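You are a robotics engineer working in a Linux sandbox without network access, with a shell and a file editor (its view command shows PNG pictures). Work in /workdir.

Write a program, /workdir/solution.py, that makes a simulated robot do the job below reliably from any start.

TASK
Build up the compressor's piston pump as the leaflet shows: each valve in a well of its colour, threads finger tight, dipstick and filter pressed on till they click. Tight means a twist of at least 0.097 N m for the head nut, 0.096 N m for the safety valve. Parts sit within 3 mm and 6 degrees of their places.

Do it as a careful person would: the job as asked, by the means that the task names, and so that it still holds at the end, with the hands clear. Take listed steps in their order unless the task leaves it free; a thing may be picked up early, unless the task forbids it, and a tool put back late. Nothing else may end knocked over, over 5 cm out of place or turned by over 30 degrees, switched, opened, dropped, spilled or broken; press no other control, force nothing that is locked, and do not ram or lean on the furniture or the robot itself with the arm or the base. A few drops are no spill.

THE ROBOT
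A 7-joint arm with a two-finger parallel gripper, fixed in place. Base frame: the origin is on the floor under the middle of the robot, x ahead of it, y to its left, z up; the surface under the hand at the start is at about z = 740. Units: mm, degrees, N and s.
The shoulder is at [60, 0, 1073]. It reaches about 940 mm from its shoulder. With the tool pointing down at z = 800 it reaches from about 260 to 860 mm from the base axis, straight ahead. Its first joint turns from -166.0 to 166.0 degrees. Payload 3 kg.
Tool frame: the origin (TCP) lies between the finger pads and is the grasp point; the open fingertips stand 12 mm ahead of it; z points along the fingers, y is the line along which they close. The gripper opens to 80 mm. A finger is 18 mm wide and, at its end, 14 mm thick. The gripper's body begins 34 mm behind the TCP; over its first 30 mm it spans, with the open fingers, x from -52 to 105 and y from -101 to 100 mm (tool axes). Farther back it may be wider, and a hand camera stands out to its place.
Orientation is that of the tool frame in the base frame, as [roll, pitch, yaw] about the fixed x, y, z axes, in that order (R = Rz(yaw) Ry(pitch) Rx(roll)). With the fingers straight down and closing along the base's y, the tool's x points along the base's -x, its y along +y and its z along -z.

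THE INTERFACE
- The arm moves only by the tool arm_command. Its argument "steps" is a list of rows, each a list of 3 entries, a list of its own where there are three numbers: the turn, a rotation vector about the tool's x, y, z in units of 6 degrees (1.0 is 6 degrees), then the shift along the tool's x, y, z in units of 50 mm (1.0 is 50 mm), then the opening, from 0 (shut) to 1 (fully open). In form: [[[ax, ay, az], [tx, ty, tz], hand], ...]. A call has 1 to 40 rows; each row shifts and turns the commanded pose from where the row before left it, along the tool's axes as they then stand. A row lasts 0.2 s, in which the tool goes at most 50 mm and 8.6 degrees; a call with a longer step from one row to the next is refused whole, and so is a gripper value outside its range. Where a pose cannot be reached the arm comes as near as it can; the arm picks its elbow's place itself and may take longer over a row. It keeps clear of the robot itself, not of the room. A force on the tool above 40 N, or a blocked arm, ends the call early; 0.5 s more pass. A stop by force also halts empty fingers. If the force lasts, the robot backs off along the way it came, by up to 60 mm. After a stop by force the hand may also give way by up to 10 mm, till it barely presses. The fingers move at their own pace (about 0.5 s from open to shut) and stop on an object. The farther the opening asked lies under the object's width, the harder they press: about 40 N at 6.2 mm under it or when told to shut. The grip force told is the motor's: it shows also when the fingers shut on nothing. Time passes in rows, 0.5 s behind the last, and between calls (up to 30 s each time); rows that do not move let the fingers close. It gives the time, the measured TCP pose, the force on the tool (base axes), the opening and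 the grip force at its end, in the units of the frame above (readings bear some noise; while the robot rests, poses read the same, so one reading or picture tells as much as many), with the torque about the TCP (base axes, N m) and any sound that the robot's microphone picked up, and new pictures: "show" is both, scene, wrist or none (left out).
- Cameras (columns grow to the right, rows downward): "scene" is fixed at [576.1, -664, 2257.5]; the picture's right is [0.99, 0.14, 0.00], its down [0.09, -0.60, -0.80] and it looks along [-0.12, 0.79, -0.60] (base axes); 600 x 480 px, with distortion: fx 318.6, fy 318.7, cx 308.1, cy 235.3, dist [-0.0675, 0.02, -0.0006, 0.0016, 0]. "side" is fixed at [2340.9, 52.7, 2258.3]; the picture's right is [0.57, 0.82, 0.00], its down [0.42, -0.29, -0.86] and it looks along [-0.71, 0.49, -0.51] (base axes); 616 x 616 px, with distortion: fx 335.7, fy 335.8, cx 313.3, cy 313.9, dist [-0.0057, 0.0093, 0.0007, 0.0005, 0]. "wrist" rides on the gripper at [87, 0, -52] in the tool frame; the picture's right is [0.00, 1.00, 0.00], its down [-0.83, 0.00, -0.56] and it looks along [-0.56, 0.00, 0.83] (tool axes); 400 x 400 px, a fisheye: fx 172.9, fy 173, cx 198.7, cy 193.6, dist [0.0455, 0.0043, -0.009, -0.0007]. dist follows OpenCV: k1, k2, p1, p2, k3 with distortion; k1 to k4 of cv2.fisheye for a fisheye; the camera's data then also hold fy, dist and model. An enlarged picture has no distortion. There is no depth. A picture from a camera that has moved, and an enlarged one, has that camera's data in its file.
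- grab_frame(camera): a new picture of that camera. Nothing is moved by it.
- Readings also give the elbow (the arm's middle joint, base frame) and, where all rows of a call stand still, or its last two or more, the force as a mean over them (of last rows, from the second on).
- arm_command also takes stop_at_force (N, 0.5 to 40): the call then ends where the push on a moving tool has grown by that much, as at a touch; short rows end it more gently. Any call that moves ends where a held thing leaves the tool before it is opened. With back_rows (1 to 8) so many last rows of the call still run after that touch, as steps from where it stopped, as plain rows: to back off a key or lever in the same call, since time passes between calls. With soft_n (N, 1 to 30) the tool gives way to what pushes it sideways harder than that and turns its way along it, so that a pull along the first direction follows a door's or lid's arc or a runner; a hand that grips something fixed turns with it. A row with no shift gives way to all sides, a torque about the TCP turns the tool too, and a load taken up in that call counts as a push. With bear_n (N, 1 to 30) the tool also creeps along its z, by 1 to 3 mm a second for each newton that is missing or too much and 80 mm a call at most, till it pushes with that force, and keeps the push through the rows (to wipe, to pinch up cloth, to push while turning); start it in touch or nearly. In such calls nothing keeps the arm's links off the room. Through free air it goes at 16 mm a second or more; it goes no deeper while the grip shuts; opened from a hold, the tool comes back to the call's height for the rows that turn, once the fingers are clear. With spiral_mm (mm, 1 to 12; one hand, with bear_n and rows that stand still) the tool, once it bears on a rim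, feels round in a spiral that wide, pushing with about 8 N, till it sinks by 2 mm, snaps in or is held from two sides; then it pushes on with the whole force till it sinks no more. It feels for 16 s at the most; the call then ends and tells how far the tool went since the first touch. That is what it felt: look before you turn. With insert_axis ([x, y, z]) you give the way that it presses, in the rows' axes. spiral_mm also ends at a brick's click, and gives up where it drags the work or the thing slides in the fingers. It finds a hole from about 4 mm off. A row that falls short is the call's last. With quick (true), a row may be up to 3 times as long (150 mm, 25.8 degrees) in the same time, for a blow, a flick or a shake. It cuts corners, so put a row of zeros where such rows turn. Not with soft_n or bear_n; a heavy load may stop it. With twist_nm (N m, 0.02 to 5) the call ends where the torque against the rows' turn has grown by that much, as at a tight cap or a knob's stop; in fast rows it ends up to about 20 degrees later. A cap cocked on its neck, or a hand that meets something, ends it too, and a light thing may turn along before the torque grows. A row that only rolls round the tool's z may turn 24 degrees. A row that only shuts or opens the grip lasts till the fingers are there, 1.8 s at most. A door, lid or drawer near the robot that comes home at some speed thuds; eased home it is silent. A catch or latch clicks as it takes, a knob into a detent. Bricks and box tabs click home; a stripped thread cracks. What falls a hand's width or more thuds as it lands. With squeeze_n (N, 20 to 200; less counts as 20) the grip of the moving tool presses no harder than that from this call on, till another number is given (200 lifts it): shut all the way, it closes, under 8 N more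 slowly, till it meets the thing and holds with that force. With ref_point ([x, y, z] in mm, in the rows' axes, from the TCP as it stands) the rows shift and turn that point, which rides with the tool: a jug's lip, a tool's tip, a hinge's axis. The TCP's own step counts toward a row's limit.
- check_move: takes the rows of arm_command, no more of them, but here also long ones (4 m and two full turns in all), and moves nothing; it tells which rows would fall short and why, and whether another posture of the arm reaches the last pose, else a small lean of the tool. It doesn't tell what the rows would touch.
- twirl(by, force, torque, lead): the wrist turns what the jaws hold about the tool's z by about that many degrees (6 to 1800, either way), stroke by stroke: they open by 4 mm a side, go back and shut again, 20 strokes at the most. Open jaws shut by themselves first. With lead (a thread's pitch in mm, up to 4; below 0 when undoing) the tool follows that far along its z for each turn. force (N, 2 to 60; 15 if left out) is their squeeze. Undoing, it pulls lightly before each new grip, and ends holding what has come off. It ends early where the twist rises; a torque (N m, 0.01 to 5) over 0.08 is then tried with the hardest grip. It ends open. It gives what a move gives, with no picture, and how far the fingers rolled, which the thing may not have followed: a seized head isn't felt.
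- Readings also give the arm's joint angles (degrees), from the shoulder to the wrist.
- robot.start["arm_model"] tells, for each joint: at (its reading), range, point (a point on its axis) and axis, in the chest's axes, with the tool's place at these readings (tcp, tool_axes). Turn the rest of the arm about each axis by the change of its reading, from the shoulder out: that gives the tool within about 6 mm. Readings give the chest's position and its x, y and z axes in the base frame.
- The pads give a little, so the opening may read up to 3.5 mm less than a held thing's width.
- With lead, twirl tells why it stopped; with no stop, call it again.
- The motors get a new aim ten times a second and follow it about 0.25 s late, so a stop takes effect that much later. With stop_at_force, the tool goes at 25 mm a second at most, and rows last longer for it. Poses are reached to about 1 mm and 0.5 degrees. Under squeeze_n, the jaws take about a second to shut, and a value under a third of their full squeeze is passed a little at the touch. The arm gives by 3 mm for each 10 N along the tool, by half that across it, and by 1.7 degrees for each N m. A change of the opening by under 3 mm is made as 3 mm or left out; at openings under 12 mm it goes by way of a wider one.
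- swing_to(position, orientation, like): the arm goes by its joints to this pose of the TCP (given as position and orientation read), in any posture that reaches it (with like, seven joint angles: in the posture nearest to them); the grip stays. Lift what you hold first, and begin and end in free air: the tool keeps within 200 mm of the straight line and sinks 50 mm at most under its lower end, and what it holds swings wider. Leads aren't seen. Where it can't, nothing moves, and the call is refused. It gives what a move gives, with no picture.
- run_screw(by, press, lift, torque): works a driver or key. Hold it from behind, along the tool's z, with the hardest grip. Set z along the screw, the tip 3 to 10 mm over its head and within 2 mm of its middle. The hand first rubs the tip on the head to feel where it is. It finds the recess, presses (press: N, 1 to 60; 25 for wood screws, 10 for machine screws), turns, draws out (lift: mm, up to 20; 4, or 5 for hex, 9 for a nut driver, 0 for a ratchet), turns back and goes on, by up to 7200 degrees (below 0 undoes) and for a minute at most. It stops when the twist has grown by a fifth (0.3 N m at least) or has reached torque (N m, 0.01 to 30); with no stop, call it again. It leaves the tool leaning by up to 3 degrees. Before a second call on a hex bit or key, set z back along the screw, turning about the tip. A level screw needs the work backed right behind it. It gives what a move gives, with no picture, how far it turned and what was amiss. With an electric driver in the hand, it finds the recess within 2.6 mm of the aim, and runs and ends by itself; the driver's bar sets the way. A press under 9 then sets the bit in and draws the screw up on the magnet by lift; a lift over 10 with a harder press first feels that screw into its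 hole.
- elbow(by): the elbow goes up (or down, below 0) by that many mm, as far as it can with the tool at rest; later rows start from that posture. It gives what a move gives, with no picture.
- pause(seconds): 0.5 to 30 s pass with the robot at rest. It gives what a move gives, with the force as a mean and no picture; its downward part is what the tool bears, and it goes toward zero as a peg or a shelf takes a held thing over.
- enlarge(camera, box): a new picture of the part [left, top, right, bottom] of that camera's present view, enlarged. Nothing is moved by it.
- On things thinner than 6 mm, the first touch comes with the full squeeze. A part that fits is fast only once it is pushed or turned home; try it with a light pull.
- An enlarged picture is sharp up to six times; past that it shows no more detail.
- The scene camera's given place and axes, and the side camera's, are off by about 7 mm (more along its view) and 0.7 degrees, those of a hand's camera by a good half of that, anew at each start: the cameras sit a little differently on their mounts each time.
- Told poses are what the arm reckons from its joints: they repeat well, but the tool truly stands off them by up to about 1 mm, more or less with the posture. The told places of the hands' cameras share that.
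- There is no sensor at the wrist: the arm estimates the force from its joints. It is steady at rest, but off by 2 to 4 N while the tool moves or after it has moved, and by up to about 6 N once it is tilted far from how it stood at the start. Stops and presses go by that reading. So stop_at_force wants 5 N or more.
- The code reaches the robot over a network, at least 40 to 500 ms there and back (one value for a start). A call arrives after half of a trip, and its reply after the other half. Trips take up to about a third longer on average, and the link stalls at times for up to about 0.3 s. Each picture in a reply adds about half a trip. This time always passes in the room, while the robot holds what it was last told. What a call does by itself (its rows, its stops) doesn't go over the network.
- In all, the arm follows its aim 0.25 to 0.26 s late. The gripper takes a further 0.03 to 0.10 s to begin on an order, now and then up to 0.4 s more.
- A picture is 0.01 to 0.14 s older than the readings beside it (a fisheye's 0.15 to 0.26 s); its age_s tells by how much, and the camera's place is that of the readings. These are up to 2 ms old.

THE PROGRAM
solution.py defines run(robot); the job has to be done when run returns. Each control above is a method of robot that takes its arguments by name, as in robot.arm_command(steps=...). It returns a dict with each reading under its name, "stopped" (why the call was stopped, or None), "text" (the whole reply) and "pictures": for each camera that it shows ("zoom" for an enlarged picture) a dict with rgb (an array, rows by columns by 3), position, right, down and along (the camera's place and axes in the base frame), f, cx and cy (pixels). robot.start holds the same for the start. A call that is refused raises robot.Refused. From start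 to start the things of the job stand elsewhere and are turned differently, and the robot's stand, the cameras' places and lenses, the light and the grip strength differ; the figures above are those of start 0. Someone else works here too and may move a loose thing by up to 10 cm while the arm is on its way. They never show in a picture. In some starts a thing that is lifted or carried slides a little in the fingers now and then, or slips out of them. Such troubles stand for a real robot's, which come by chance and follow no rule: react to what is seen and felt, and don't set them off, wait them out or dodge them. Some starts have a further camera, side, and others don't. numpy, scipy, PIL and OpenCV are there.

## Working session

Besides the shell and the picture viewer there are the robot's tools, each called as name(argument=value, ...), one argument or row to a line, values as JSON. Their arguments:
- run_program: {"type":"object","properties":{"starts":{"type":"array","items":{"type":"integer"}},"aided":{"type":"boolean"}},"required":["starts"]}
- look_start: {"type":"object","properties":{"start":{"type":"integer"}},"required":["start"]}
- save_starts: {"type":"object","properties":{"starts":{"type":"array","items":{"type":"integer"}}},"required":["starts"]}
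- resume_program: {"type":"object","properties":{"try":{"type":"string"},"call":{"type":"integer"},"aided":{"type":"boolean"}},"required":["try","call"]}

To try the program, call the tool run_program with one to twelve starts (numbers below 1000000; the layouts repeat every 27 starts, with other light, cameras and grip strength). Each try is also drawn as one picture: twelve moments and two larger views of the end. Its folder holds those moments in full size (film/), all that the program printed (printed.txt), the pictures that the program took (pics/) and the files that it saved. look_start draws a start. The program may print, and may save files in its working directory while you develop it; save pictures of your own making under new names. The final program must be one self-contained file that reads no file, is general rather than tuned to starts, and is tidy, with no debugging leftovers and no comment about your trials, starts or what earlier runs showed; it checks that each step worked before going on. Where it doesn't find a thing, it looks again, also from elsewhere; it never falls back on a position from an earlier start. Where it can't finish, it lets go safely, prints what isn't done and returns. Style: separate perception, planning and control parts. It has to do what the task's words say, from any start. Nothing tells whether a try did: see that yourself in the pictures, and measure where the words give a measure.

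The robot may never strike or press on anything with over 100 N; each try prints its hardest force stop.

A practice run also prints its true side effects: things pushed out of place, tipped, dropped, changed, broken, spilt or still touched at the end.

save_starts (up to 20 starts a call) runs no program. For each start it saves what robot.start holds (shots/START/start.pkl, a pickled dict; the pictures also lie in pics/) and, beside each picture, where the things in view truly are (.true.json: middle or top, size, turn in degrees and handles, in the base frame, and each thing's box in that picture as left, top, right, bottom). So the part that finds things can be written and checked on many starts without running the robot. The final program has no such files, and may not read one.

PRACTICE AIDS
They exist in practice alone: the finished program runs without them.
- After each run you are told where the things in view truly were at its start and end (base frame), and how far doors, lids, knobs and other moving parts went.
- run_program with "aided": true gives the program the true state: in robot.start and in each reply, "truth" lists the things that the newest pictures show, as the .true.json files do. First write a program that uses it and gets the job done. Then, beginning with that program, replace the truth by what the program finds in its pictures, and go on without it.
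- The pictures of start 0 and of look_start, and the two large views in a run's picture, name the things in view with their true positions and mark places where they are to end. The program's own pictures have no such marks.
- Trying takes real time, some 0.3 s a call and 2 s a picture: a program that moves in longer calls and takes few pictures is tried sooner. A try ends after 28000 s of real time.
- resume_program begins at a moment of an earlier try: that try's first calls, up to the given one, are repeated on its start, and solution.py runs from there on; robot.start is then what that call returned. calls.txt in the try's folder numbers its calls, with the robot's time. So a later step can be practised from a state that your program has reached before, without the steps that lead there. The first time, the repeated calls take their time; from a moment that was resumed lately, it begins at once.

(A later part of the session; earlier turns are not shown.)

```bash
cd /workdir && cat src/e_planning.py
```

```text
# ======================================================================================
# Planning
# ======================================================================================

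ALOFT = 1035.0  # the tool travels at this height, over everything on the bench,
ALOFT_RADIUS = 700.0  # and no farther than this from the shoulder
SCREW_LIFT = 2.2  # a screwed part is turned this much higher up than it is taken
SEATED = 2.0  # a part that is no farther over its seat than this sits in it
EASY_TWIST = 45.0  # the middle of the wrist's range, as a twist against the arm's bearing


def radius_of(point):
    return np.hypot(*(point - SHOULDER)[:2])


def polar_pose(angle, radius, height, twist=0.0, lean=0.0):
    """A tool pose as seen from the shoulder. A lean above zero points the fingers outward."""
    position = SHOULDER * (1, 1, 0) + radius * heading(angle) + height * Z
    return Pose(position, turn(angle * Z) @ turn(-lean * Y) @ fingers_down(twist))


def twist_of(tool):
    """How far the hand is turned about its fingers, against the arm's bearing."""
    upright = turn(swing(tool.R[:, 2], -Z)) @ tool.R
    return wrap(bearing(-upright[:, 0]) - bearing(tool.p - SHOULDER) - EASY_TWIST) + EASY_TWIST


def poses_between(start, goal, spacing=15.0, degrees=8.0):
    """Poses on the straight way to a goal, with the hand turning the way that the wrist can."""
    ends = np.array([np.r_[tool.p, swing(-Z, tool.R[:, 2]), bearing(tool.p - SHOULDER) + twist_of(tool)]
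                     for tool in (start, goal)])
    change = ends[1] - ends[0]
    count = max(np.hypot(*change[:2]) / spacing, np.linalg.norm(change[3:]) / degrees)
    return [Pose(row[:3], turn(row[3:6]) @ fingers_down(row[6]))
            for row in np.linspace(*ends, int(count) + 2)]


class Kinematics:
    """The arm's chain of joints, and its postures with the elbow up."""

    MARGIN = 6.0
    LEAST_BEND = 32.0  # an elbow that is straighter than this follows badly

    def __init__(self, start):
        model = start["arm_model"]
        chest = Pose(start["chest position"], np.array(start["chest axes"]).T)
        self.zero, self.range = np.array(model["at"]), np.array(model["range"], float)
        self.range += (self.MARGIN, -self.MARGIN)
        self.range[3, 0] = self.LEAST_BEND
        self.points, self.axes = chest @ model["point"], np.array(model["axis"]) @ chest.R.T
        self.tool = chest @ Pose(model["tcp"], np.array(model["tool_axes"]).T)

    def chain(self, angles):
        """The joints' points and axes, and the tool's pose, at these angles."""
        moved, points, axes = Pose(), [], []
        for point, axis, change in zip(self.points, self.axes, np.radians(angles - self.zero)):
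            points.append(moved @ point)
            axes.append(moved.R @ axis)
            rotation = cv2.Rodrigues(axis * change)[0]
            moved = moved @ Pose(point - rotation @ point, rotation)
        return np.array(points), np.array(axes), moved @ self.tool

    def posture(self, tool):
        """The joint angles for a tool pose, or None where it is out of easy reach."""
        angles = np.array([bearing(tool.p - SHOULDER), 20, 0, 100, 0, 60, -twist_of(tool)])
        free = [0, 1, 3, 4, 5, 6]
        for _ in range(25):
            points, axes, reached = self.chain(angles)
            miss = np.r_[(tool.p - reached.p) / 300, cv2.Rodrigues(tool.R @ reached.R.T)[0][:, 0]]
            if np.abs(miss).max() < 1e-3:
                within = (angles >= self.range[:, 0]) & (angles <= self.range[:, 1])
                is_singular = abs(angles[5]) < 12 and abs(angles[4]) > 30
                return angles if within.all() and not is_singular else None
            slopes = np.c_[np.cross(axes, reached.p - points) / 300, axes][free]
            step = np.degrees(np.linalg.solve(slopes @ slopes.T + 1e-4 * np.eye(6), slopes @ miss))
            angles[free] += step / max(1.0, np.abs(step).max() / 20)
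        return None

    def wrist_skin(self, angles):
        """Points all over the wrist and the forearm."""
        points, axes, _ = self.chain(angles)
        along = axes[4] * np.sign(axes[4] @ (points[3] - points[5]))
        return Pose(points[5], np.c_[along, np.cross(axes[5], along), axes[5]]) @ WRIST_SKIN

    def ascent(self, tool):
        """The way from a pose up to where the arm may swing, and the posture there, or None."""
        straight = (tool.shifted(max(0.0, z - tool.p[2]) * Z) for z in (970, 930, 890))
        clear = next((pose for pose in straight if self.posture(pose) is not None), None)
        inward = -heading(bearing(tool.p - SHOULDER))
        for shift in (0, 40, -40, 80, -80, -120, 130, -170) if clear else ():
            shift += max(0.0, radius_of(tool.p) - ALOFT_RADIUS)
            above = tool.shifted(shift * inward + max(0.0, ALOFT - tool.p[2]) * Z)
            angles = self.posture(above)
            if angles is not None:
                return clear, above, angles
        return None


@dataclass(eq=False)
class Grasp:
    """The tool's pose in a part's frame, the part's width there, and what speaks against it."""
    pose: Pose
    width: float
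    cost: float
    floor: float  # the fingertips stay this far over the part's lowest point
    roll: float  # the hand comes in tipped sideways by this much
    skew: float  # the part turns by this much as the jaws shut on it,
    rake: float  # and one finger draws it this far to the middle

    @property
    def opening(self):
        return self.width + 11 + 2 * abs(self.rake)

    def settled(self, part):
        """The pose that a part takes as the jaws shut."""
        return part.pose @ Pose.level((0, 0, 0), self.skew) @ Pose(self.rake * Y)

    def at(self, part):
        """The tool's pose on a part."""
        tool, reach = self.settled(part) @ self.pose @ Pose(axes=turn(self.roll * X)), self.opening / 2 + 14
        tips = tool @ dots((-9, 9), (-reach, reach), FINGERTIP)
        return tool.shifted(max(0.0, part.bottom + self.floor - tips[:, 2].min()) * Z)

    def hold(self, part):
        """The part's pose in the tool's frame once the jaws have shut."""
        return Pose((self.settled(part).inverse() @ self.at(part).p) * (1, 0, 1), self.pose.R).inverse()


def grasps(height, width, leans=(0,), shifts=(0,), rolls=(0,), skews=(0,), rakes=(0,), floors=(1.5,),
           azimuths=(0,), cost=0):
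    """All grasps with these leans, shifts, rolls, skews and rakes, each either way."""
    signed = [sorted({sign * value for value in values for sign in (1, -1)})
              for values in (leans, shifts, rolls, skews, rakes)]
    found = []
    for lean, shift, roll, skew, rake, floor, azimuth in itertools.product(*signed, floors, azimuths):
        pose = Pose((shift, 0, height), fingers_down(azimuth) @ turn(lean * Y))
        oddness = (8 * abs(shift) / width + abs(roll) / 2 + abs(skew) / 8 + 2 * abs(rake) ** 0.5
                   + 2 * floors.index(floor))
        found.append(Grasp(pose, width, cost + oddness, floor, roll, skew, rake))
    return found


def slab_grasps(height, *args, **options):
    return grasps(height, 56, *args, azimuths=(0, 180), **options)


def side_on(choices):
    """The grasps in which the hand camera does not look along the part's axis."""
    return [grasp for grasp in choices if abs(unit(grasp.pose @ CAMERA[0].pose.p - grasp.pose.p)[2]) < 0.88]


@dataclass(eq=False)
class Step:
    """One part and how it is fitted. Heights count from its seat."""
    kind: Kind
    seat: tuple  # in the pump's frame
    entry: float  # the height at which the part may first touch
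    rest: float  # the height to which it is lowered
    fitting: list  # the grasps with which it can be fitted
    spare: list  # the grasps with which it can be moved to a better place, or set upright
    squeeze: float = 40.0
    gap: float = 5.0  # how far each finger opens when it lets go
    finish: str = "lay"  # or "press" or "screw"
    turns: int = 0  # the length of its thread
    twist: float = 0.0  # what counts as tight, in N m

    @property
    def spin(self):
        """How far the part may be turned in its seat before it looks the same again."""
        return {360: 1, 60: 30, ROUND: 0}[self.kind.period]

    def height_in(self, seat, pose):
        """How high a part with this pose is over its seat, or infinity if it is aside or askew."""
        off = seat.inverse() @ pose
        is_turned = self.kind.period == 360 and abs(off.yaw) > 4
        return np.inf if np.hypot(*off.p[:2]) > 2.2 or off.tilt > 4.5 or is_turned else abs(off.p[2])


def leaflet_steps():
    """The leaflet's steps in their order."""
    slight, steep, any_lean = range(0, 50, 5), range(36, 145, 9), range(0, 181, 6)
    gasket = [*slab_grasps(7, (0, 10, 20, 30), (0, 10, 20), (0, 4), floors=(-6,)),
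              *slab_grasps(0, (33,), (0, 8), floors=(0,), cost=4),
              *slab_grasps(0, (0, 20), (0, 8), floors=(0,), cost=16)]
    astray = gasket + slab_grasps(7, slight, (0, 25, 50), floors=(-6, 0), cost=16)
    dipstick = [*grasps(20, 14, steep), *grasps(2, 20, steep, floors=(2, 7.5), cost=2),
                *grasps(-23, 3.7, steep, floors=(3,), cost=5)]
    valve = [*grasps(8, 19, any_lean, (0, 3), floors=(1.5, 7.5)),
             *grasps(8, 19, any_lean, (0, 3), rakes=(14, 24))]
    nut = [*grasps(6, 13, any_lean, (0, 3), skews=(0, 15, 30)),
           *grasps(6, 13, range(0, 25, 3), (0, 3), skews=(0, 15, 30), rakes=(15, 27))]
    by_its_bosses = grasps(36, 63, range(60, 121, 6), (2.5,), azimuths=(90, 270), cost=3)
    head = [*slab_grasps(25, range(0, 181, 8), (0, 15, 30), (0, 5, 10)),
            *[grasp for grasp in by_its_bosses if grasp.pose.p[0] > 0]]
    return [
        Step(COPPER_KIND, (0, 0, 0), STUD_TOP, 8, gasket, astray, squeeze=20),
        Step(DIPSTICK_KIND, OIL_HOLE, 36, 1.5, side_on(grasps(22, 14, (50, 57, 64, 85, 90, 95))),
             side_on(dipstick), squeeze=200, finish="press"),
        Step(PLATE_KIND, (0, 0, 1.5), STUD_TOP - 1.5, 0, slab_grasps(14, (0, 12)),
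             slab_grasps(8, any_lean, (0, 20, 38, 52), (0, 4), rakes=(0, 6), floors=(1.5, 4))),
        *[Step(VALVE_KINDS["blue" if y > 0 else "red"], (x, y, 5.5), 6, 0, grasps(19.5, 17), valve, gap=2)
          for x, y in WELLS],
        Step(MINT_KIND, (0, 0, 11.5), STUD_TOP - 11.5, 8, gasket, astray, squeeze=20),
        Step(HEAD_KIND, (0, 0, 13), STUD_TOP - 13, 0, slab_grasps(25) + slab_grasps(27, (12,)),
             head, squeeze=200),
        *[Step(NUT_KIND, (x, y, 39), STUD_TOP - 39, 8.2, grasps(13.5, 13), nut, gap=2.75,
               finish="screw", turns=6, twist=0.097)
          for x, y in STUDS],
        Step(SAFETY_KIND, (BOSS, 0, 44), 8.2, 3.6,
             [*grasps(24, 17, range(0, 36, 7), rolls=(0, 7), skews=(0, 15), floors=(12,)),
              *grasps(21, 17, range(45, 91, 9), skews=(30,), cost=2)],
             grasps(17, 17, steep, skews=(30,)) + grasps(31, 13, any_lean, skews=(0, 30), cost=3),
             gap=3, finish="screw", turns=3, twist=0.096),
        Step(BASE_KIND, (SPIGOT, 0, 55), 12.2, 1.5, grasps(23.5, 19), grasps(6, 49, any_lean),
             squeeze=200, finish="press"),
        Step(ELEMENT_KIND, (SPIGOT, 0, 60.3), 12.7, 0, grasps(22, 36),
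             grasps(13, 36, any_lean, floors=(1.5, 8)), squeeze=20),
        Step(COVER_KIND, (SPIGOT, 0, 60.3), 22, 1.5, grasps(20, 50),
             grasps(15, 50, any_lean, floors=(1.5, 8)), squeeze=200, finish="press")]


@dataclass
class Plan:
    """A part is taken as if it had the pose source, for its seat at the pose target or to be put down."""
    grasp: Grasp
    source: Pose
    target: Pose = None


def alike(pose, period):
    """The poses in which a thing with this period is the same as in this one."""
    return [pose @ Pose.level((0, 0, 0), yaw) for yaw in np.arange(0, 360, period or 15)]


def best_of(rated):
    """Of pairs of a rating (or None) and a choice, the one that is rated best, or two Nones."""
    return max((pair for pair in rated if pair[0] is not None), key=lambda pair: pair[0],
               default=(None, None))


def release(kind, hold, opening):
    """How best to let go of a part so held, on the bench: a cost, the hand's lean and the part's drop.

    A part that has fallen over is turned as far upright as the hand can lean, and tips the rest.
    """
    leans = np.arange(-90, 91, 1.5)
    ups = (fingers_down(0) @ turn(np.outer(leans, Y)))[:, 2]
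    skin = hand_skin(opening)[::3]
    lowest = (skin @ ups.T - np.where(skin[:, 2:] > -7, 0.5, 5)).min(0)
    drops = np.maximum((hold @ kind.shape.skin(3) @ ups.T).min(0) - lowest, 0)
    tilts = np.degrees(np.arccos(np.clip(ups @ hold.R[:, 2], -1, 1)))
    rests = np.array([look.resting.tilt for look in kind.looks])
    goal = rests.max() if kind.lies else 0
    results = goal if kind.lies else rests[np.abs(tilts[:, None] + 15 - rests).argmin(1)]
    costs = np.abs(results - goal) / 3 + np.abs(tilts - results) / 6 + drops / 2 + np.abs(leans) / 20
    best = np.argmin(costs)
    return costs[best], leans[best], drops[best]


def rests_so(kind, pose, level):
    """Whether a part that is let go in this pose will stay as it is."""
    return (Body(kind.shape, pose).bottom < level + 7
            and any(abs(look.resting.tilt - pose.tilt) < 4 for look in kind.looks))


class Planner:
    """Chooses poses of the hand that are in reach and clear of everything in the scene."""

    AMPLE = 12.0  # more room round the hand than this is no better
    BEST = 6 * AMPLE ** 0.5
    HEADROOM = 18.0  # what is carried keeps this far over other things

    def __init__(self, kinematics, scene):
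        self.kinematics, self.scene = kinematics, scene

    def rate(self, tool, opening, part=None, least=1.2):
        """How good a pose of the hand is, or None where it will not do."""
        skin = hand_skin(opening)
        points = tool @ skin
        if np.min(points[:, 2] - np.where(skin[:, 2] > -7, -1, 2.5)) < self.scene.level:
            return None
        room = self.scene.room(points, self.AMPLE, part)
        angles = self.kinematics.posture(tool) if room >= least else None
        if angles is None or self.kinematics.ascent(tool) is None:
            return None
        points = self.kinematics.wrist_skin(angles)
        wrist_room = min(self.scene.room(points, 2 * self.AMPLE, part),
                         points[:, 2].min() - self.scene.level)
        if wrist_room < 3:
            return None
        return 6 * np.sqrt(np.clip(room, 0.01, wrist_room / 2)) - (abs(twist_of(tool) - EASY_TWIST) / 90) ** 3

    def ways(self, part, choices):
        """The grasps that come from above, each with its cost and the part in the turns that suit it."""
        pose, period = part.pose, part.kind.period
        if period == ROUND:
            is_lying = abs(pose.R[2, 2]) < 0.94
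            side = np.cross(Z, pose.R[:, 2]) if is_lying else self.scene.pump.pose.R[:, 1]
            pose, period = pose @ Pose.level((0, 0, 0), bearing(side @ pose.R) - 90), 180 * is_lying
        guises = [Body(part.shape, guise) for guise in alike(pose, period)]
        verticals, found = np.array([guise.pose.R[2] for guise in guises]), []
        for grasp in choices:
            ups = verticals @ turn(grasp.skew * Z) @ grasp.pose.R
            suits = (ups[:, 2] < -0.4) & (np.abs(ups[:, 1]) < 0.4)
            if suits.any():
                lean = np.degrees(np.arccos(min(1.0, -ups[suits, 2].mean())))
                found.append((grasp.cost + lean / 4, grasp, list(itertools.compress(guises, suits))))
        return found

    def taking(self, part, grasp, guises):
        """The rating of the best of these turns of a part for a grasp, and that one."""
        def rate(guise):
            tool = grasp.at(guise)
            if part.room(tool @ hand_skin(grasp.opening), 2) < 0.5:
                return None
            return self.rate(tool, grasp.opening, part)
        return best_of((rate(guise), guise) for guise in guises)

    def stroke(self, step, seat):
        """Where the hand begins its strokes on a screwed part, and how far it can roll in each."""
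        grasp = step.fitting[0]
        tools = [seat @ Pose(grasp.pose.p + SCREW_LIFT * Z, fingers_down(-angle))
                 for angle in range(0, 360, 10)]
        ratings = np.array([self.rate(tool, grasp.width + 2 * step.gap, least=0.2) or 0 for tool in tools])
        return best_of((rating + span / 30 if rating > 0 else None, (tool, span))
                       for first, tool in enumerate(tools) for span in (60, 120, 180, 240)
                       for rating in [np.roll(ratings, -first)[:span // 10 + 1].min()])[1]

    def seating(self, step, seat, part, width, hold):
        """The rating of the best of the poses that a part so held may have in its seat, and that one."""
        poses = alike(seat, 360 if step.kind.period == 360 else 6 if step.gap < 3 else 15)
        if step.finish == "screw" and hold.R[2, 2] < -0.999:
            stroke = self.stroke(step, seat)
            poses = [Pose(seat.p, turn((stroke[0] @ hold).yaw * Z))] if stroke else poses
        return best_of((self.rate(pose @ Pose(step.rest * Z) @ hold.inverse(), width + 2 * step.gap, part, 0.2),
                        pose) for pose in poses)

    def fitting(self, part, step, seat):
        """The best plan to take a part from where it is straight to its seat, or None."""
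        best, plan = -np.inf, None
        for cost, grasp, guises in sorted(self.ways(part, step.fitting), key=lambda way: way[0]):
            taken, guise = self.taking(part, grasp, guises) if best < self.BEST - cost else (None, None)
            if taken is not None and best < taken - cost:
                seated, target = self.seating(step, seat, part, grasp.width, grasp.hold(guise))
                if seated is not None and best < min(taken, seated + 6) - cost:
                    best, plan = min(taken, seated + 6) - cost, Plan(grasp, guise.pose, target)
        return plan

    def moving(self, part, step):
        """The best plan to take a part so that it can be put down in a better way, or None."""
        ways = [(cost + release(part.kind, grasp.hold(guises[0]), grasp.opening)[0], grasp, guises)
                for cost, grasp, guises in self.ways(part, step.spare)]
        best, plan = -np.inf, None
        for cost, grasp, guises in sorted(ways, key=lambda way: way[0]):
            taken, guise = self.taking(part, grasp, guises) if best < self.BEST - cost else (None, None)
            if taken is not None and best < taken - cost:
                best, plan = taken - cost, Plan(grasp, guise.pose)
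        return plan

    def placing(self, part, hold, opening, step, seat):
        """A pose on bare bench for a part so held, if possible one from which it can be fitted."""
        _, lean, drop = release(part.kind, hold, opening)
        spots = np.array([polar_pose(angle, radius, self.scene.level).p
                          for angle in range(-60, 121, 3) for radius in range(470, 701, 25)])
        room = Relief(self.scene, part).room(spots) - 0.6 * part.shape.radius
        merits = np.where(room > 10, np.minimum(room, 60) - apart(spots, part.middle) / 20, -np.inf)
        fallback = None
        for _ in range(16):
            spot = spots[np.argmax(merits)]
            merits[apart(spots, spot) < 45] -= 1000
            rated = []
            for azimuth, lift in itertools.product(range(0, 360, 30), (0, 15) if drop > 10 else (0,)):
                body = Body(part.shape, Pose(axes=fingers_down(azimuth) @ turn(lean * Y)) @ hold)
                body.pose = body.pose.shifted(spot + (drop + lift) * Z - (*body.middle[:2], body.bottom))
                if self.scene.room(body.pose @ body.shape.skin(8), 10, part) >= 10:
                    rating = self.rate(body.pose @ hold.inverse(), opening, part, 6)
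                    rated += [(rating - lift / 5, body)] if rating else []
            for _, body in sorted(rated, key=lambda pair: -pair[0])[:2]:
                fallback = fallback or body.pose
                if not rests_so(part.kind, body.pose, self.scene.level) or self.fitting(
                        Thing(part.shape, body.pose, part.kind), step, seat):
                    return body.pose
        return fallback

    def dragging(self, part):
        """Where the fingertips can bear on a part and the shift that draws it clear, or None."""
        scene, relief, skin = self.scene, Relief(self.scene, part), part.pose @ part.shape.skin(6)
        least, shifts = min(scene.room(skin, 1, part), 0) - 2, []
        for shift in (length * heading(angle) for angle in range(0, 360, 20) for length in (40, 80)):
            rooms = [scene.room(skin + share * shift, 70, part) for share in (0.2, 0.4, 0.7, 1)]
            end = part.middle + shift
            if min(rooms) > least and relief.room(end[None])[0] > 0:
                shifts.append((np.mean(rooms) - max(0, abs(radius_of(end) - 580) - 120) / 4, shift))
        tops = skin[~part.hides(skin + 0.5 * Z, part.middle + 5000 * Z)]
        tops, touches = tops[np.argsort(apart(tops, part.middle))][::1 + len(tops) // 12], []
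        for top, azimuth, lean, aside in itertools.product(
                tops, range(0, 360, 30), (0, -15, -22, -30, -45, 20), (0, 6)):
            axes = scene.pump.pose.R @ fingers_down(azimuth) @ turn(lean * Y)
            tool = Pose(top, axes) @ Pose((aside, 0, -FINGERTIP))
            while part.room(tool @ hand_skin(2), 1) < 0.5:
                tool = tool.shifted(2 * Z)
            touches.append((abs(lean) / 5 + aside / 3 + apart(top, part.middle) / 4, tool))
        best, way = -np.inf, None
        for cost, tool in sorted(touches, key=lambda touch: touch[0]):
            rating = best < self.BEST - cost and self.rate(tool, 2, part)
            for _, shift in sorted(shifts, key=lambda pair: -pair[0])[:6] if rating else ():
                if best < rating - cost and self.rate(tool.shifted(shift), 2, part, 3):
                    best, way = rating - cost, (tool, shift)
        return way

    def awkward(self, steps):
        """The parts, each with its step, that could not go straight to their seats in their turn."""
        scene = copy.copy(self.scene)
        scene.loose, scene.fitted = list(scene.loose), list(scene.fitted)
        ahead, found = Planner(self.kinematics, scene), []
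        for step in steps:
            seat = scene.pump.pose @ Pose(step.seat)
            parts = scene.of_kind(step.kind)
            part = next((part for part in parts if ahead.fitting(part, step, seat)), None)
            if parts and part is None:
                part = parts[0]
                found.append((part, step))
            scene.loose = [other for other in scene.loose if other is not part]
            scene.fitted.append(Thing(step.kind.shape, seat, step.kind))
        return found

    def carrying(self, start, goal, part, hold, width):
        """A way for the hand and what it holds, or None.

        It keeps low up to some point, and from there on high enough for the rest. Of such ways it
        is the one on which a part that slips out would come to the least harm.
        """
        skin = np.vstack([hand_skin(width), hold @ part.shape.skin(4)])
        outline = hold @ part.shape.skin(np.inf)
        tight, wide = Relief(self.scene, part), Relief(self.scene, part, 10)

        def harm(way):
            points = np.array([tool @ outline for tool in way])
            risks = np.clip(1 - tight.room(points.reshape(-1, 3)) / 70, 0, 1).reshape(len(way), -1).mean(1)
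            middles = points.mean(1)
            lengths = np.linalg.norm(np.diff(middles, axis=0), axis=1)
            return lengths @ ((middles[:, 2] - self.scene.level) * (1 + 4 * risks))[1:]

        def climb(tool, height):
            heights = np.linspace(tool.p[2], height, 2 + int(abs(height - tool.p[2]) / 20))
            return [Pose((*tool.p[:2], z), tool.R) for z in heights[1:-1]]

        def by_way_of(stop, heights_of):
            low, high = poses_between(start, stop), poses_between(stop, goal)
            heights = heights_of(low + high)
            if None in heights:
                return None
            heights = minimum_filter1d(maximum_filter1d(heights, 7), 5)
            rest = np.maximum.accumulate(heights[len(low):][::-1])[::-1]
            low = [Pose((*tool.p[:2], z), tool.R) for tool, z in zip(low, heights)]
            high = [Pose((*tool.p[:2], z), tool.R) for tool, z in zip(high, rest)]
            return [start, *climb(start, heights[0]), *low, *climb(low[-1], rest[0]), *high]

        def roughly(route):
            return [tool.p[2] + wide.depth(tool @ outline) + self.HEADROOM for tool in route]

        def exactly(route):
            return [self.lowest(tool, skin, wide if k else tight) for k, tool in enumerate(route)]

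        spots = goal.p + dots(range(-315, 316, 45), range(-315, 316, 45), 0)
        spots = spots[tight.room(spots + goal.R @ outline.mean(0)) > 35]
        stops = [Pose(spot, goal.R) for spot in (goal.p, start.p, *spots)]
        stops.sort(key=lambda stop: harm(by_way_of(stop, roughly)))
        ways = filter(None, (by_way_of(stop, exactly) for stop in stops[:8] + [goal]))
        return min(ways, key=harm, default=None)

    def lowest(self, tool, skin, relief):
        """The least height at which the tool and the wrist are clear and in reach here, or None."""
        tool = tool.shifted((relief.depth(tool @ skin) + self.HEADROOM) * Z)
        for _ in range(6):
            angles = self.kinematics.posture(tool)
            lift = 25 if angles is None else relief.depth(self.kinematics.wrist_skin(angles)) + self.HEADROOM
            if lift < 1:
                return tool.p[2]
            tool = tool.shifted(lift * Z)
        return None

    def viewpoint(self, target, mount, twist=0.0):
        """A pose, high up, from which the hand camera looks down on a point of the bench."""
        rated = []
        for azimuth in bearing(target - SHOULDER) + np.arange(-90, 181, 45):
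            for lean in (34, 24, 12, 0, -12):
                axes = fingers_down(azimuth) @ turn(lean * Y)
                along, offset = axes @ mount.R[:, 2], axes @ mount.p
                distance = max(390, (ALOFT + offset[2] - target[2]) / -along[2])
                tool = Pose(target - distance * along - offset, axes)
                if radius_of(tool.p) <= ALOFT_RADIUS:
                    rated.append((lean - abs(wrap(twist_of(tool) - twist)) / 12, tool))
        rated.sort(key=lambda pair: -pair[0])
        return next((tool for _, tool in rated if self.rate(tool, FULL_OPENING, least=10)), None)

    def closeups(self, thing):
        """Up to two poses from which the hand camera sees a thing well, each from another side."""
        points = thing.middle + (thing.corners() - thing.middle) * (1, 1, 0) + 4 * Z
        others, rated = self.scene.bodies(thing), []
        angle, radius = bearing(thing.middle - SHOULDER), radius_of(thing.middle)
        for twist, height, lean in itertools.product(range(0, 360, 30), (80, 130, 190), (0, 22, -15)):
            tool = polar_pose(angle, radius, thing.middle[2], twist, lean) @ Pose(-height * Z)
            rating = self.rate(tool, FULL_OPENING, least=10)
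            if rating:
                hidden = np.any([body.hides(points, tool @ CAMERA[0].pose.p) for body in others], axis=0)
                rated.append((rating - 30 * hidden.mean() - height / 30 - abs(lean) / 3, tool))
        first = best_of(rated)[1]
        second = best_of((rating + min(tool.angle_to(first), 90) / 5, tool)
                         for rating, tool in rated if tool.angle_to(first) > 45)[1]
        return [tool for tool in (first, second) if tool]
```

```bash
cd /workdir && cat src/f_control.py src/g_scout.py
```

```text
# ======================================================================================
# Control
# ======================================================================================

ROLL = 23.0  # the most that the hand rolls about its fingers in one row


class Trouble(Exception):
    """A step did not go as planned."""


class Lost(Trouble):
    """A part is not where it was thought to be."""


class Missing(Lost):
    """The hand came for a part in vain."""


class Unfinished(Exception):
    """The job cannot be taken any further."""


class OutOfReach(Trouble):
    """The arm cannot get to a pose."""


def rows_through(start, poses, opening, step=40.0, degrees=8.0):
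    """The rows of arm_command that take the tool straight from one pose to the next."""
    rows = []
    for goal in poses:
        rotation = turn_vector(start.R.T @ goal.R)
        count = max(1, int(np.ceil(max(np.linalg.norm(goal.p - start.p) / step,
                                       np.linalg.norm(rotation) / degrees))))
        for k in range(count):
            shift = (start.R @ turn(rotation * k / count)).T @ (goal.p - start.p) / count
            rows.append([(rotation / count / 6).tolist(), (shift / 50).tolist(),
                         float(opening / FULL_OPENING)])
        start = goal
    return rows


class Arm:
    """Moves the tool and the fingers, and keeps the latest readings."""

    def __init__(self, robot):
        self.robot, self.kinematics = robot, Kinematics(robot.start)
        self.sounds = ""
        self.read(robot.start)
        self.aim = self.pose
        self.opening_aim = FULL_OPENING

    def read(self, reply):
        self.reply = reply
        axes = Rotation.from_euler("xyz", reply["orientation"], degrees=True).as_matrix()
        self.pose = Pose(reply["position"], axes)
        self.opening = reply["opening"]
        self.force = np.array(reply["ft_force"])
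        self.sounds += str(reply.get("heard") or "")

    def call(self, control, **arguments):
        """Runs a control that moves the arm. Returns why it was stopped, or None."""
        try:
            self.read(control(**arguments))
        except self.robot.Refused as refusal:
            self.aim = self.pose
            raise OutOfReach(f"a move was refused: {refusal}") from None
        stopped = self.reply["stopped"] or ("it fell short" if "out of reach" in self.reply["text"] else None)
        if stopped:
            self.aim = self.pose
            if "left the tool" in stopped:
                raise Lost("it slipped out of the fingers")
        return stopped

    def send(self, rows, **options):
        for first in range(0, len(rows), 40):
            stopped = self.call(self.robot.arm_command, steps=rows[first:first + 40], show="none", **options)
            if stopped:
                return stopped
        return None

    def follow(self, poses, step=40.0, degrees=8.0, rest=0, **options):
        """Goes through these poses. Returns why it was stopped, or None."""
        start, self.aim = self.aim, poses[-1]
        poses = [*poses] + [poses[-1]] * rest
        return self.send(rows_through(start, poses, self.opening_aim, step, degrees), **options)

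    def move(self, *poses, **options):
        """Goes through these poses in free air."""
        stopped = self.follow(poses, rest=2, **options)
        miss, twist = np.linalg.norm(self.pose.p - self.aim.p), self.pose.angle_to(self.aim)
        if miss > 2.5 or twist > 1.5:
            self.aim = self.pose
        if stopped or miss > 12 or twist > 5:
            raise Trouble(f"the arm did not get through: {stopped or 'it fell short'}")

    def bear(self, shift, force, **options):
        """Keeps up a downward push through a shift, or on the spot."""
        self.follow([self.aim.shifted(shift)], step=4, rest=4, bear_n=force,
                    insert_axis=(-self.aim.R[2]).tolist(), **options)
        self.aim = self.pose

    def rise(self):
        if self.pose.p[2] < ALOFT - 20:
            way = self.kinematics.ascent(self.aim)
            self.follow(way[:2] if way else [self.aim.shifted((ALOFT - self.aim.p[2]) * Z)], rest=2)
            self.aim = self.pose
        if self.pose.p[2] < ALOFT - 70:
            raise Trouble("the arm did not get up")

    def swing_to(self, goal, angles):
        axes = goal.R @ turn((0.01, 0.01, 0))  # roll and yaw are not defined at a pitch of just 90
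        orientation = Rotation.from_matrix(axes).as_euler("xyz", degrees=True)
        stopped = self.call(self.robot.swing_to, position=goal.p.tolist(),
                            orientation=orientation.tolist(), like=angles.tolist())
        self.aim = self.pose
        if stopped:
            raise Trouble(f"the arm did not get through: {stopped}")

    def travel(self, goal):
        """Goes up, across and down again, and arrives with the elbow up."""
        way = self.kinematics.ascent(goal)
        if way is None:
            raise OutOfReach("a pose is out of reach")
        clear, above, angles = way
        self.rise()
        try:
            self.swing_to(above, angles)
        except OutOfReach:
            for angle in np.linspace(bearing(self.pose.p - SHOULDER), angles[0], 4):
                via = polar_pose(angle, 520, ALOFT + 50, EASY_TWIST)
                self.swing_to(via, self.kinematics.posture(via))
            self.swing_to(above, angles)
        if np.linalg.norm(goal.p - above.p) > 1:
            self.move(clear, goal)

    def lag(self, pose):
        """What has to be added to an aim for the tool to be there, if it now has this pose."""
        return np.r_[self.aim.p - pose.p, turn_vector(self.aim.R @ pose.R.T)]

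    def set_opening(self, width, squeeze=200):
        self.opening_aim = min(width, FULL_OPENING)
        self.follow([self.aim], rest=2, squeeze_n=squeeze)

    def stroke(self, end, angle, opening):
        """Shuts the fingers, rolls by an angle to a pose, opens them and rolls back."""
        start, self.aim, self.opening_aim = self.aim, Pose(end.p, self.aim.R), opening
        halfway = end @ Pose.level((0, 0, 0), -angle / 2)
        rows = rows_through(start, [start, halfway, end, end], 0, degrees=ROLL)
        rows += rows_through(end, [end, halfway, self.aim, self.aim], opening, degrees=ROLL)
        stopped = self.send(rows)
        if stopped:
            raise Trouble(f"a stroke did not get through: {stopped}")

    @property
    def has_heard_a_click(self):
        return "snap" in self.sounds or "click" in self.sounds

    def holds(self, width):
        return self.opening_aim == 0 and abs(self.opening - width + 0.5) < 4


def offset(pose, lag):
    return Pose(pose.p + lag[:3], turn(lag[3:]) @ pose.R)


class Eye:
    """Takes pictures with the hand camera."""

    def __init__(self, robot, arm):
        self.robot, self.arm = robot, arm
        self.lens = robot.start["pictures"]["wrist"]
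        self.told_mounts = [arm.pose.inverse() @ self.told_pose(self.lens)]
        self.mount = self.told_mounts[0]

    @staticmethod
    def told_pose(data):
        axes = np.array([data["right"], data["down"], data["along"]]).T
        return Pose(data["position"], Rotation.from_matrix(axes).as_matrix())

    def look(self, points, margin=6.0):
        """An enlarged picture of these points, with a margin in pixels of the plain picture."""
        rays = (self.arm.pose @ self.mount).inverse() @ np.atleast_2d(points)
        angle = np.arctan2(np.linalg.norm(rays[:, :2], axis=1), rays[:, 2])
        angle = angle * (1 + sum(k * angle ** (2 * n + 2) for n, k in enumerate(self.lens["dist"])))
        centre = np.array([self.lens["cx"], self.lens["cy"]])
        pixels = np.clip(self.lens["f"] * angle[:, None] * unit(rays[:, :2]), -140, 140) + centre
        half = np.clip(np.ptp(pixels, axis=0).max() / 2 + margin, 28, 110)
        middle = np.clip((pixels.min(0) + pixels.max(0)) / 2, centre - 150 + half, centre + 150 - half)
        return self.zoom(np.r_[middle - half, middle + half])

    def zoom(self, box):
        data = self.robot.enlarge(camera="wrist", box=[float(b) for b in box])["pictures"]["zoom"]
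        told = self.told_pose(data)
        if len(self.told_mounts) < 12:
            self.told_mounts.append(self.arm.pose.inverse() @ told)
        axes = Rotation.from_matrix([mount.R for mount in self.told_mounts]).mean().as_matrix()
        told_mount = Pose(np.mean([mount.p for mount in self.told_mounts], axis=0), axes)
        opening = self.arm.opening if self.arm.opening < FULL_OPENING - 1 else FULL_OPENING - 0.1
        return Picture(data, told @ told_mount.inverse(), self.mount, opening)


class Scout:
    """Takes the hand camera where it has to look, and keeps the scene up to date."""

    WIDE = (99, 90, 299, 290)
    FINGERS = (105, 170, 295, 340)
    ROUND_THE_PUMP = [(-390, -110), (-390, 130), (-130, 150), (-130, -140),
                      (130, -140), (130, 150), (390, 130), (390, -110)]
    FARTHER_OUT = [(600, 0), (260, 0), (0, 120), (0, -120), (-260, 0), (-600, 0)]
    SURE, POSSIBLE = 0.45, 0.25  # how well a thing has to fit its pictures

    def __init__(self, arm, eye, scene, planner):
        self.arm, self.eye, self.scene, self.planner = arm, eye, scene, planner
        self.doubts = []  # things that were made out but poorly, each with how well it fitted
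        self.misses = []  # things that were not there when the hand came for them

    def view(self, picture):
        return View(picture, self.scene.colour, self.scene.level)

    def go_to(self, tool):
        """Takes the open hand to a pose. Returns whether it got there."""
        self.arm.rise()
        if self.arm.opening_aim < FULL_OPENING:
            self.arm.set_opening(FULL_OPENING)
        try:
            self.arm.travel(tool)
        except OutOfReach:
            return False
        return True

    def overlook(self, target, twist=0.0):
        """A wide picture of the bench round a point, or None where the arm cannot get one."""
        spot = polar_pose(bearing(target - SHOULDER), np.clip(radius_of(target), 400, 850), self.scene.level)
        tool = self.planner.viewpoint(spot.p, self.eye.mount, twist)
        return self.eye.zoom(self.WIDE) if tool and self.go_to(tool) else None

    def close_pictures(self, thing, margin):
        return [self.eye.look(thing.corners(), margin)
                for tool in self.planner.closeups(thing) if self.go_to(tool)]

    def find_pump(self):
        """Finds the pump, and with it the bench's height and how the camera sits on the hand."""
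        middle = bearing(self.arm.pose.p - SHOULDER) / 2
        pictures = []
        for angle in sorted(range(-60, 121, 30), key=lambda angle: abs(angle - middle)):
            target = polar_pose(angle, 550, 0).p
            for least in (0.4, 0.6):
                picture = self.overlook(target)
                if picture is None:
                    break
                if least < 0.5:
                    self.eye.mount = rough_mount(self.eye.zoom(self.FINGERS))[0]
                    picture.camera = picture.tool @ self.eye.mount
                pictures.append(picture)
                self.scene.colour = bench_colour(pictures)
                likeness, pose = best_of(self.view(picture).spot(PUMP_KIND.looks[0], self.scene.level))
                if pose is None or likeness < least:
                    break
                target = pose.p
            else:
                fits = [locate(Body(PUMP, guess), [picture], (12, 12, 3, 0, 0, 5), slack=2.5)
                        for guess in alike(pose, 180)]
                fits.sort(key=lambda fit: -fit[1])
                if any(self.measure_pump(pose) for pose, agreement in fits if agreement > 0.4):
                    return
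        raise Trouble("the pump was not found")

    def measure_pump(self, pose):
        """Looks at the pump from four sides. Returns whether it is there and faces that way."""
        fingers = [self.eye.look(self.arm.pose @ (dots((-9, 9), (40 * side, 54 * side), 3) + z * Z), 4)
                   for side in (1, -1) for z in [np.array([[-9], [9], [9], [-9]])]]
        outline = pose @ np.vstack([dots((-70, 70), (-30, 30), 0), dots((-70, 70), (-30, 30), 50), OIL_HOLE])
        pictures = [self.eye.look(outline)
                    for azimuth in bearing(pose.p - SHOULDER) + np.array([-50, 20, 90, 160])
                    if self.go_to(Pose(pose.p + 175 * Z + 35 * heading(azimuth), fingers_down(azimuth)))]
        if len(pictures) < 2:
            return False
        pose = locate(Body(PUMP, pose), pictures, (4, 4, 5, 0, 0, 2))[0]
        mount, pose, agreement = calibrate(self.eye.mount, pose, fingers, pictures)
        reversed_agreement = refine(Body(PUMP, alike(pose, 180)[1]), pictures, (1, 1, 1, 0, 0, 1))[1]
        tag('pumpag', ag=agreement[:len(pictures)].mean(), rev=reversed_agreement)
        if agreement[:len(pictures)].mean() < max(0.5, reversed_agreement):
            return False
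        self.eye.mount, self.scene.level = mount, pose.p[2] - DECK_HEIGHT
        self.scene.pump = Body(PUMP, pose)
        self.scene.fixtures.append(self.scene.pump)
        return True

    def is_new(self, thing, eye):
        """Whether a thing is lacking, and is not a known one seen again."""
        scene = self.scene
        return (scene.lacks(thing.kind) and not scene.knows(thing, eye)
                and not scene.covers(thing.middle[None] + 2.5 * Z, eye)[0])

    def looks_of(self, kind):
        return kind.looks if kind in self.scene.strayed or kind is LEAFLET_KIND else kind.looks[:1]

    def sightings(self, view, kinds, level):
        """What seems to show of these kinds at a level, the likeliest first."""
        scene, eye = self.scene, view.picture.camera.p

        def is_open(points):
            is_borne = level == scene.level or scene.pump.distance(points * (1, 1, 0) + scene.level * Z) < 1
            return is_borne & (apart(points, SHOULDER) < 1150) & ~scene.covers(points + 3 * Z, eye)
        found = [(likeness, Thing(kind.shape, pose, kind)) for kind in kinds for look in self.looks_of(kind)
                 for likeness, pose in view.spot(look, level, kind.count + 2, is_open)
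                 if likeness > (0.55 if kind in scene.strayed else 0.72)]
        return sorted(found, key=lambda pair: -pair[0])

    def examine(self, target, twist, levels):
        """Looks at these levels round a point for the things whose places are not known."""
        scene, picture = self.scene, self.overlook(target, twist)
        if picture is None:
            return
        view, eye, strays, tried = self.view(picture), picture.camera.p, [], []
        scene.map_bench(view)
        for level in levels:
            kinds = [kind for kind in BENCH_KINDS
                     if scene.lacks(kind) and (level == scene.level or kind in scene.strayed)]
            for likeness, thing in self.sightings(view, kinds, level):
                kind, middle = thing.kind, thing.middle
                if not self.is_new(thing, eye) or any(
                        other.kind is kind and np.linalg.norm(other.middle - middle) < 10 for other in tried):
                    continue
                if kind is LEAFLET_KIND:
                    behind = scene.pump.pose.inverse() @ thing.pose
                    if likeness > 0.87 and behind.p[1] > 100 and abs(behind.yaw) < 20:
                        scene.add(thing)
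                    continue
                tried.append(thing)
                zoom = self.view(self.eye.look(thing.corners(), 14))
                fit, thing = make_out(kind, self.looks_of(kind), [zoom], level, middle, scene.bodies())
                tag('confirm', kind=kind.name, wide=likeness, fit=fit, at=middle, level=level)
                if kind in scene.strayed and fit > 0.6 * self.POSSIBLE:
                    strays.append((fit, thing, level))
                else:
                    self.take_in(fit, thing, view)
        for fit, thing, level in sorted(strays, key=lambda stray: -stray[0])[:3]:
            if self.is_new(thing, eye):
                self.take_in(*self.study(fit, thing, level), view)

    def study(self, fit, thing, level):
        """Makes a thing out anew from close by, where the arm can get there."""
        kind, pictures = thing.kind, self.close_pictures(thing, 30)
        if pictures:
            views = [self.view(picture) for picture in pictures]
            fit, thing = make_out(kind, kind.looks, views, level, thing.middle, self.scene.bodies())
            if thing:
                thing.check_ends(pictures)
        return fit, thing

    def take_in(self, fit, thing, view):
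        """Adds a thing that shows in a view to the scene or to the doubts, as well as it fits."""
        scene = self.scene
        if thing is None or scene.knows(thing, thing.middle + Z):
            return
        fit -= 0.1 * sum(miss.kind is thing.kind and np.linalg.norm(miss.middle - thing.middle) < 5
                         for miss in self.misses)
        if fit > self.SURE:
            self.accept(thing, view)
        elif fit > self.POSSIBLE:
            self.doubts.append((fit, thing, view))

    def accept(self, thing, view):
        scene = self.scene
        scene.add(thing)
        if thing.kind is SAFETY_KIND and thing.pose.tilt < 10 and abs(thing.bottom - scene.level - 31) < 8:
            scene.replace(BLOCK, block_under(thing, view, scene.level))

    def search(self, kinds, near=None, levels=()):
        """Looks till nothing of these kinds lacks: near a point, at these levels on the pump, and all over.

        What is still lacking then is taken to be the likeliest of the things that were in doubt.
        """
        scene, self.doubts = self.scene, []
        bench, pump = [scene.level], scene.pump.pose
        spots = [pump @ (x, y, 0) for x, y in self.ROUND_THE_PUMP]
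        looks = []
        if near is not None:
            spots.sort(key=lambda spot: apart(spot, near))
            looks = [(near, twist, bench) for twist in (0, 135)]
            place = 0 if apart(near, pump.p) < 70 else 2
            looks[place:place] = [(pump.p, twist, levels) for twist in (0, 135)]
        looks += [(spot, 0, bench) for spot in spots + [pump @ (x, y, 0) for x, y in self.FARTHER_OUT]]
        looks += [(spot, 135, bench) for spot in spots]
        for look in looks:
            if any(map(scene.lacks, kinds)):
                self.examine(*look)
        for _, thing, view in sorted(self.doubts, key=lambda doubt: -doubt[0]):
            if self.is_new(thing, thing.middle + 3 * Z) and not scene.displaced_by(thing):
                self.accept(thing, view)

    def inspect(self, part, step, seat):
        """Measures where a part that was let go in its seat has come to sit, if it can be made out."""
        picture = self.eye.look(part.corners(), 10)
        pose, agreement = locate(part, [picture], (1, 1, 4, 2, 2, step.spin), self.scene.bodies(part))
        tag('inspect', off=np.r_[(seat.inverse() @ pose).p, pose.tilt], agreement=agreement)
        if agreement < 0.5 or step.height_in(seat, pose) > SEATED:
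            self.look_round_seat(part, step)

    def look_round_seat(self, part, step):
        """Measures from two sides a part that is in its seat or caught over it. Returns whether it could."""
        pictures, others = self.close_pictures(part, 16), self.scene.bodies(part)
        guesses = [(0, 2), *[(height, 15) for height in np.arange(3, step.entry + 3, 8)]]
        fits = [locate(Body(part.shape, part.pose.shifted(height * Z)), pictures,
                       (2, 2, 6, tilt, tilt, step.spin), others) for height, tilt in guesses]
        agreement, pose = best_of((agreement, pose) for pose, agreement in fits
                                  if agreement > 0.5 and pose.p[2] > part.pose.p[2] - 3)
        tag('inspect', off=np.r_[(part.pose.inverse() @ (pose or part.pose)).p, (pose or part.pose).tilt], agreement=agreement or 0)
        if pose:
            part.pose = pose
            part.check_ends(pictures)
        return pose is not None
```

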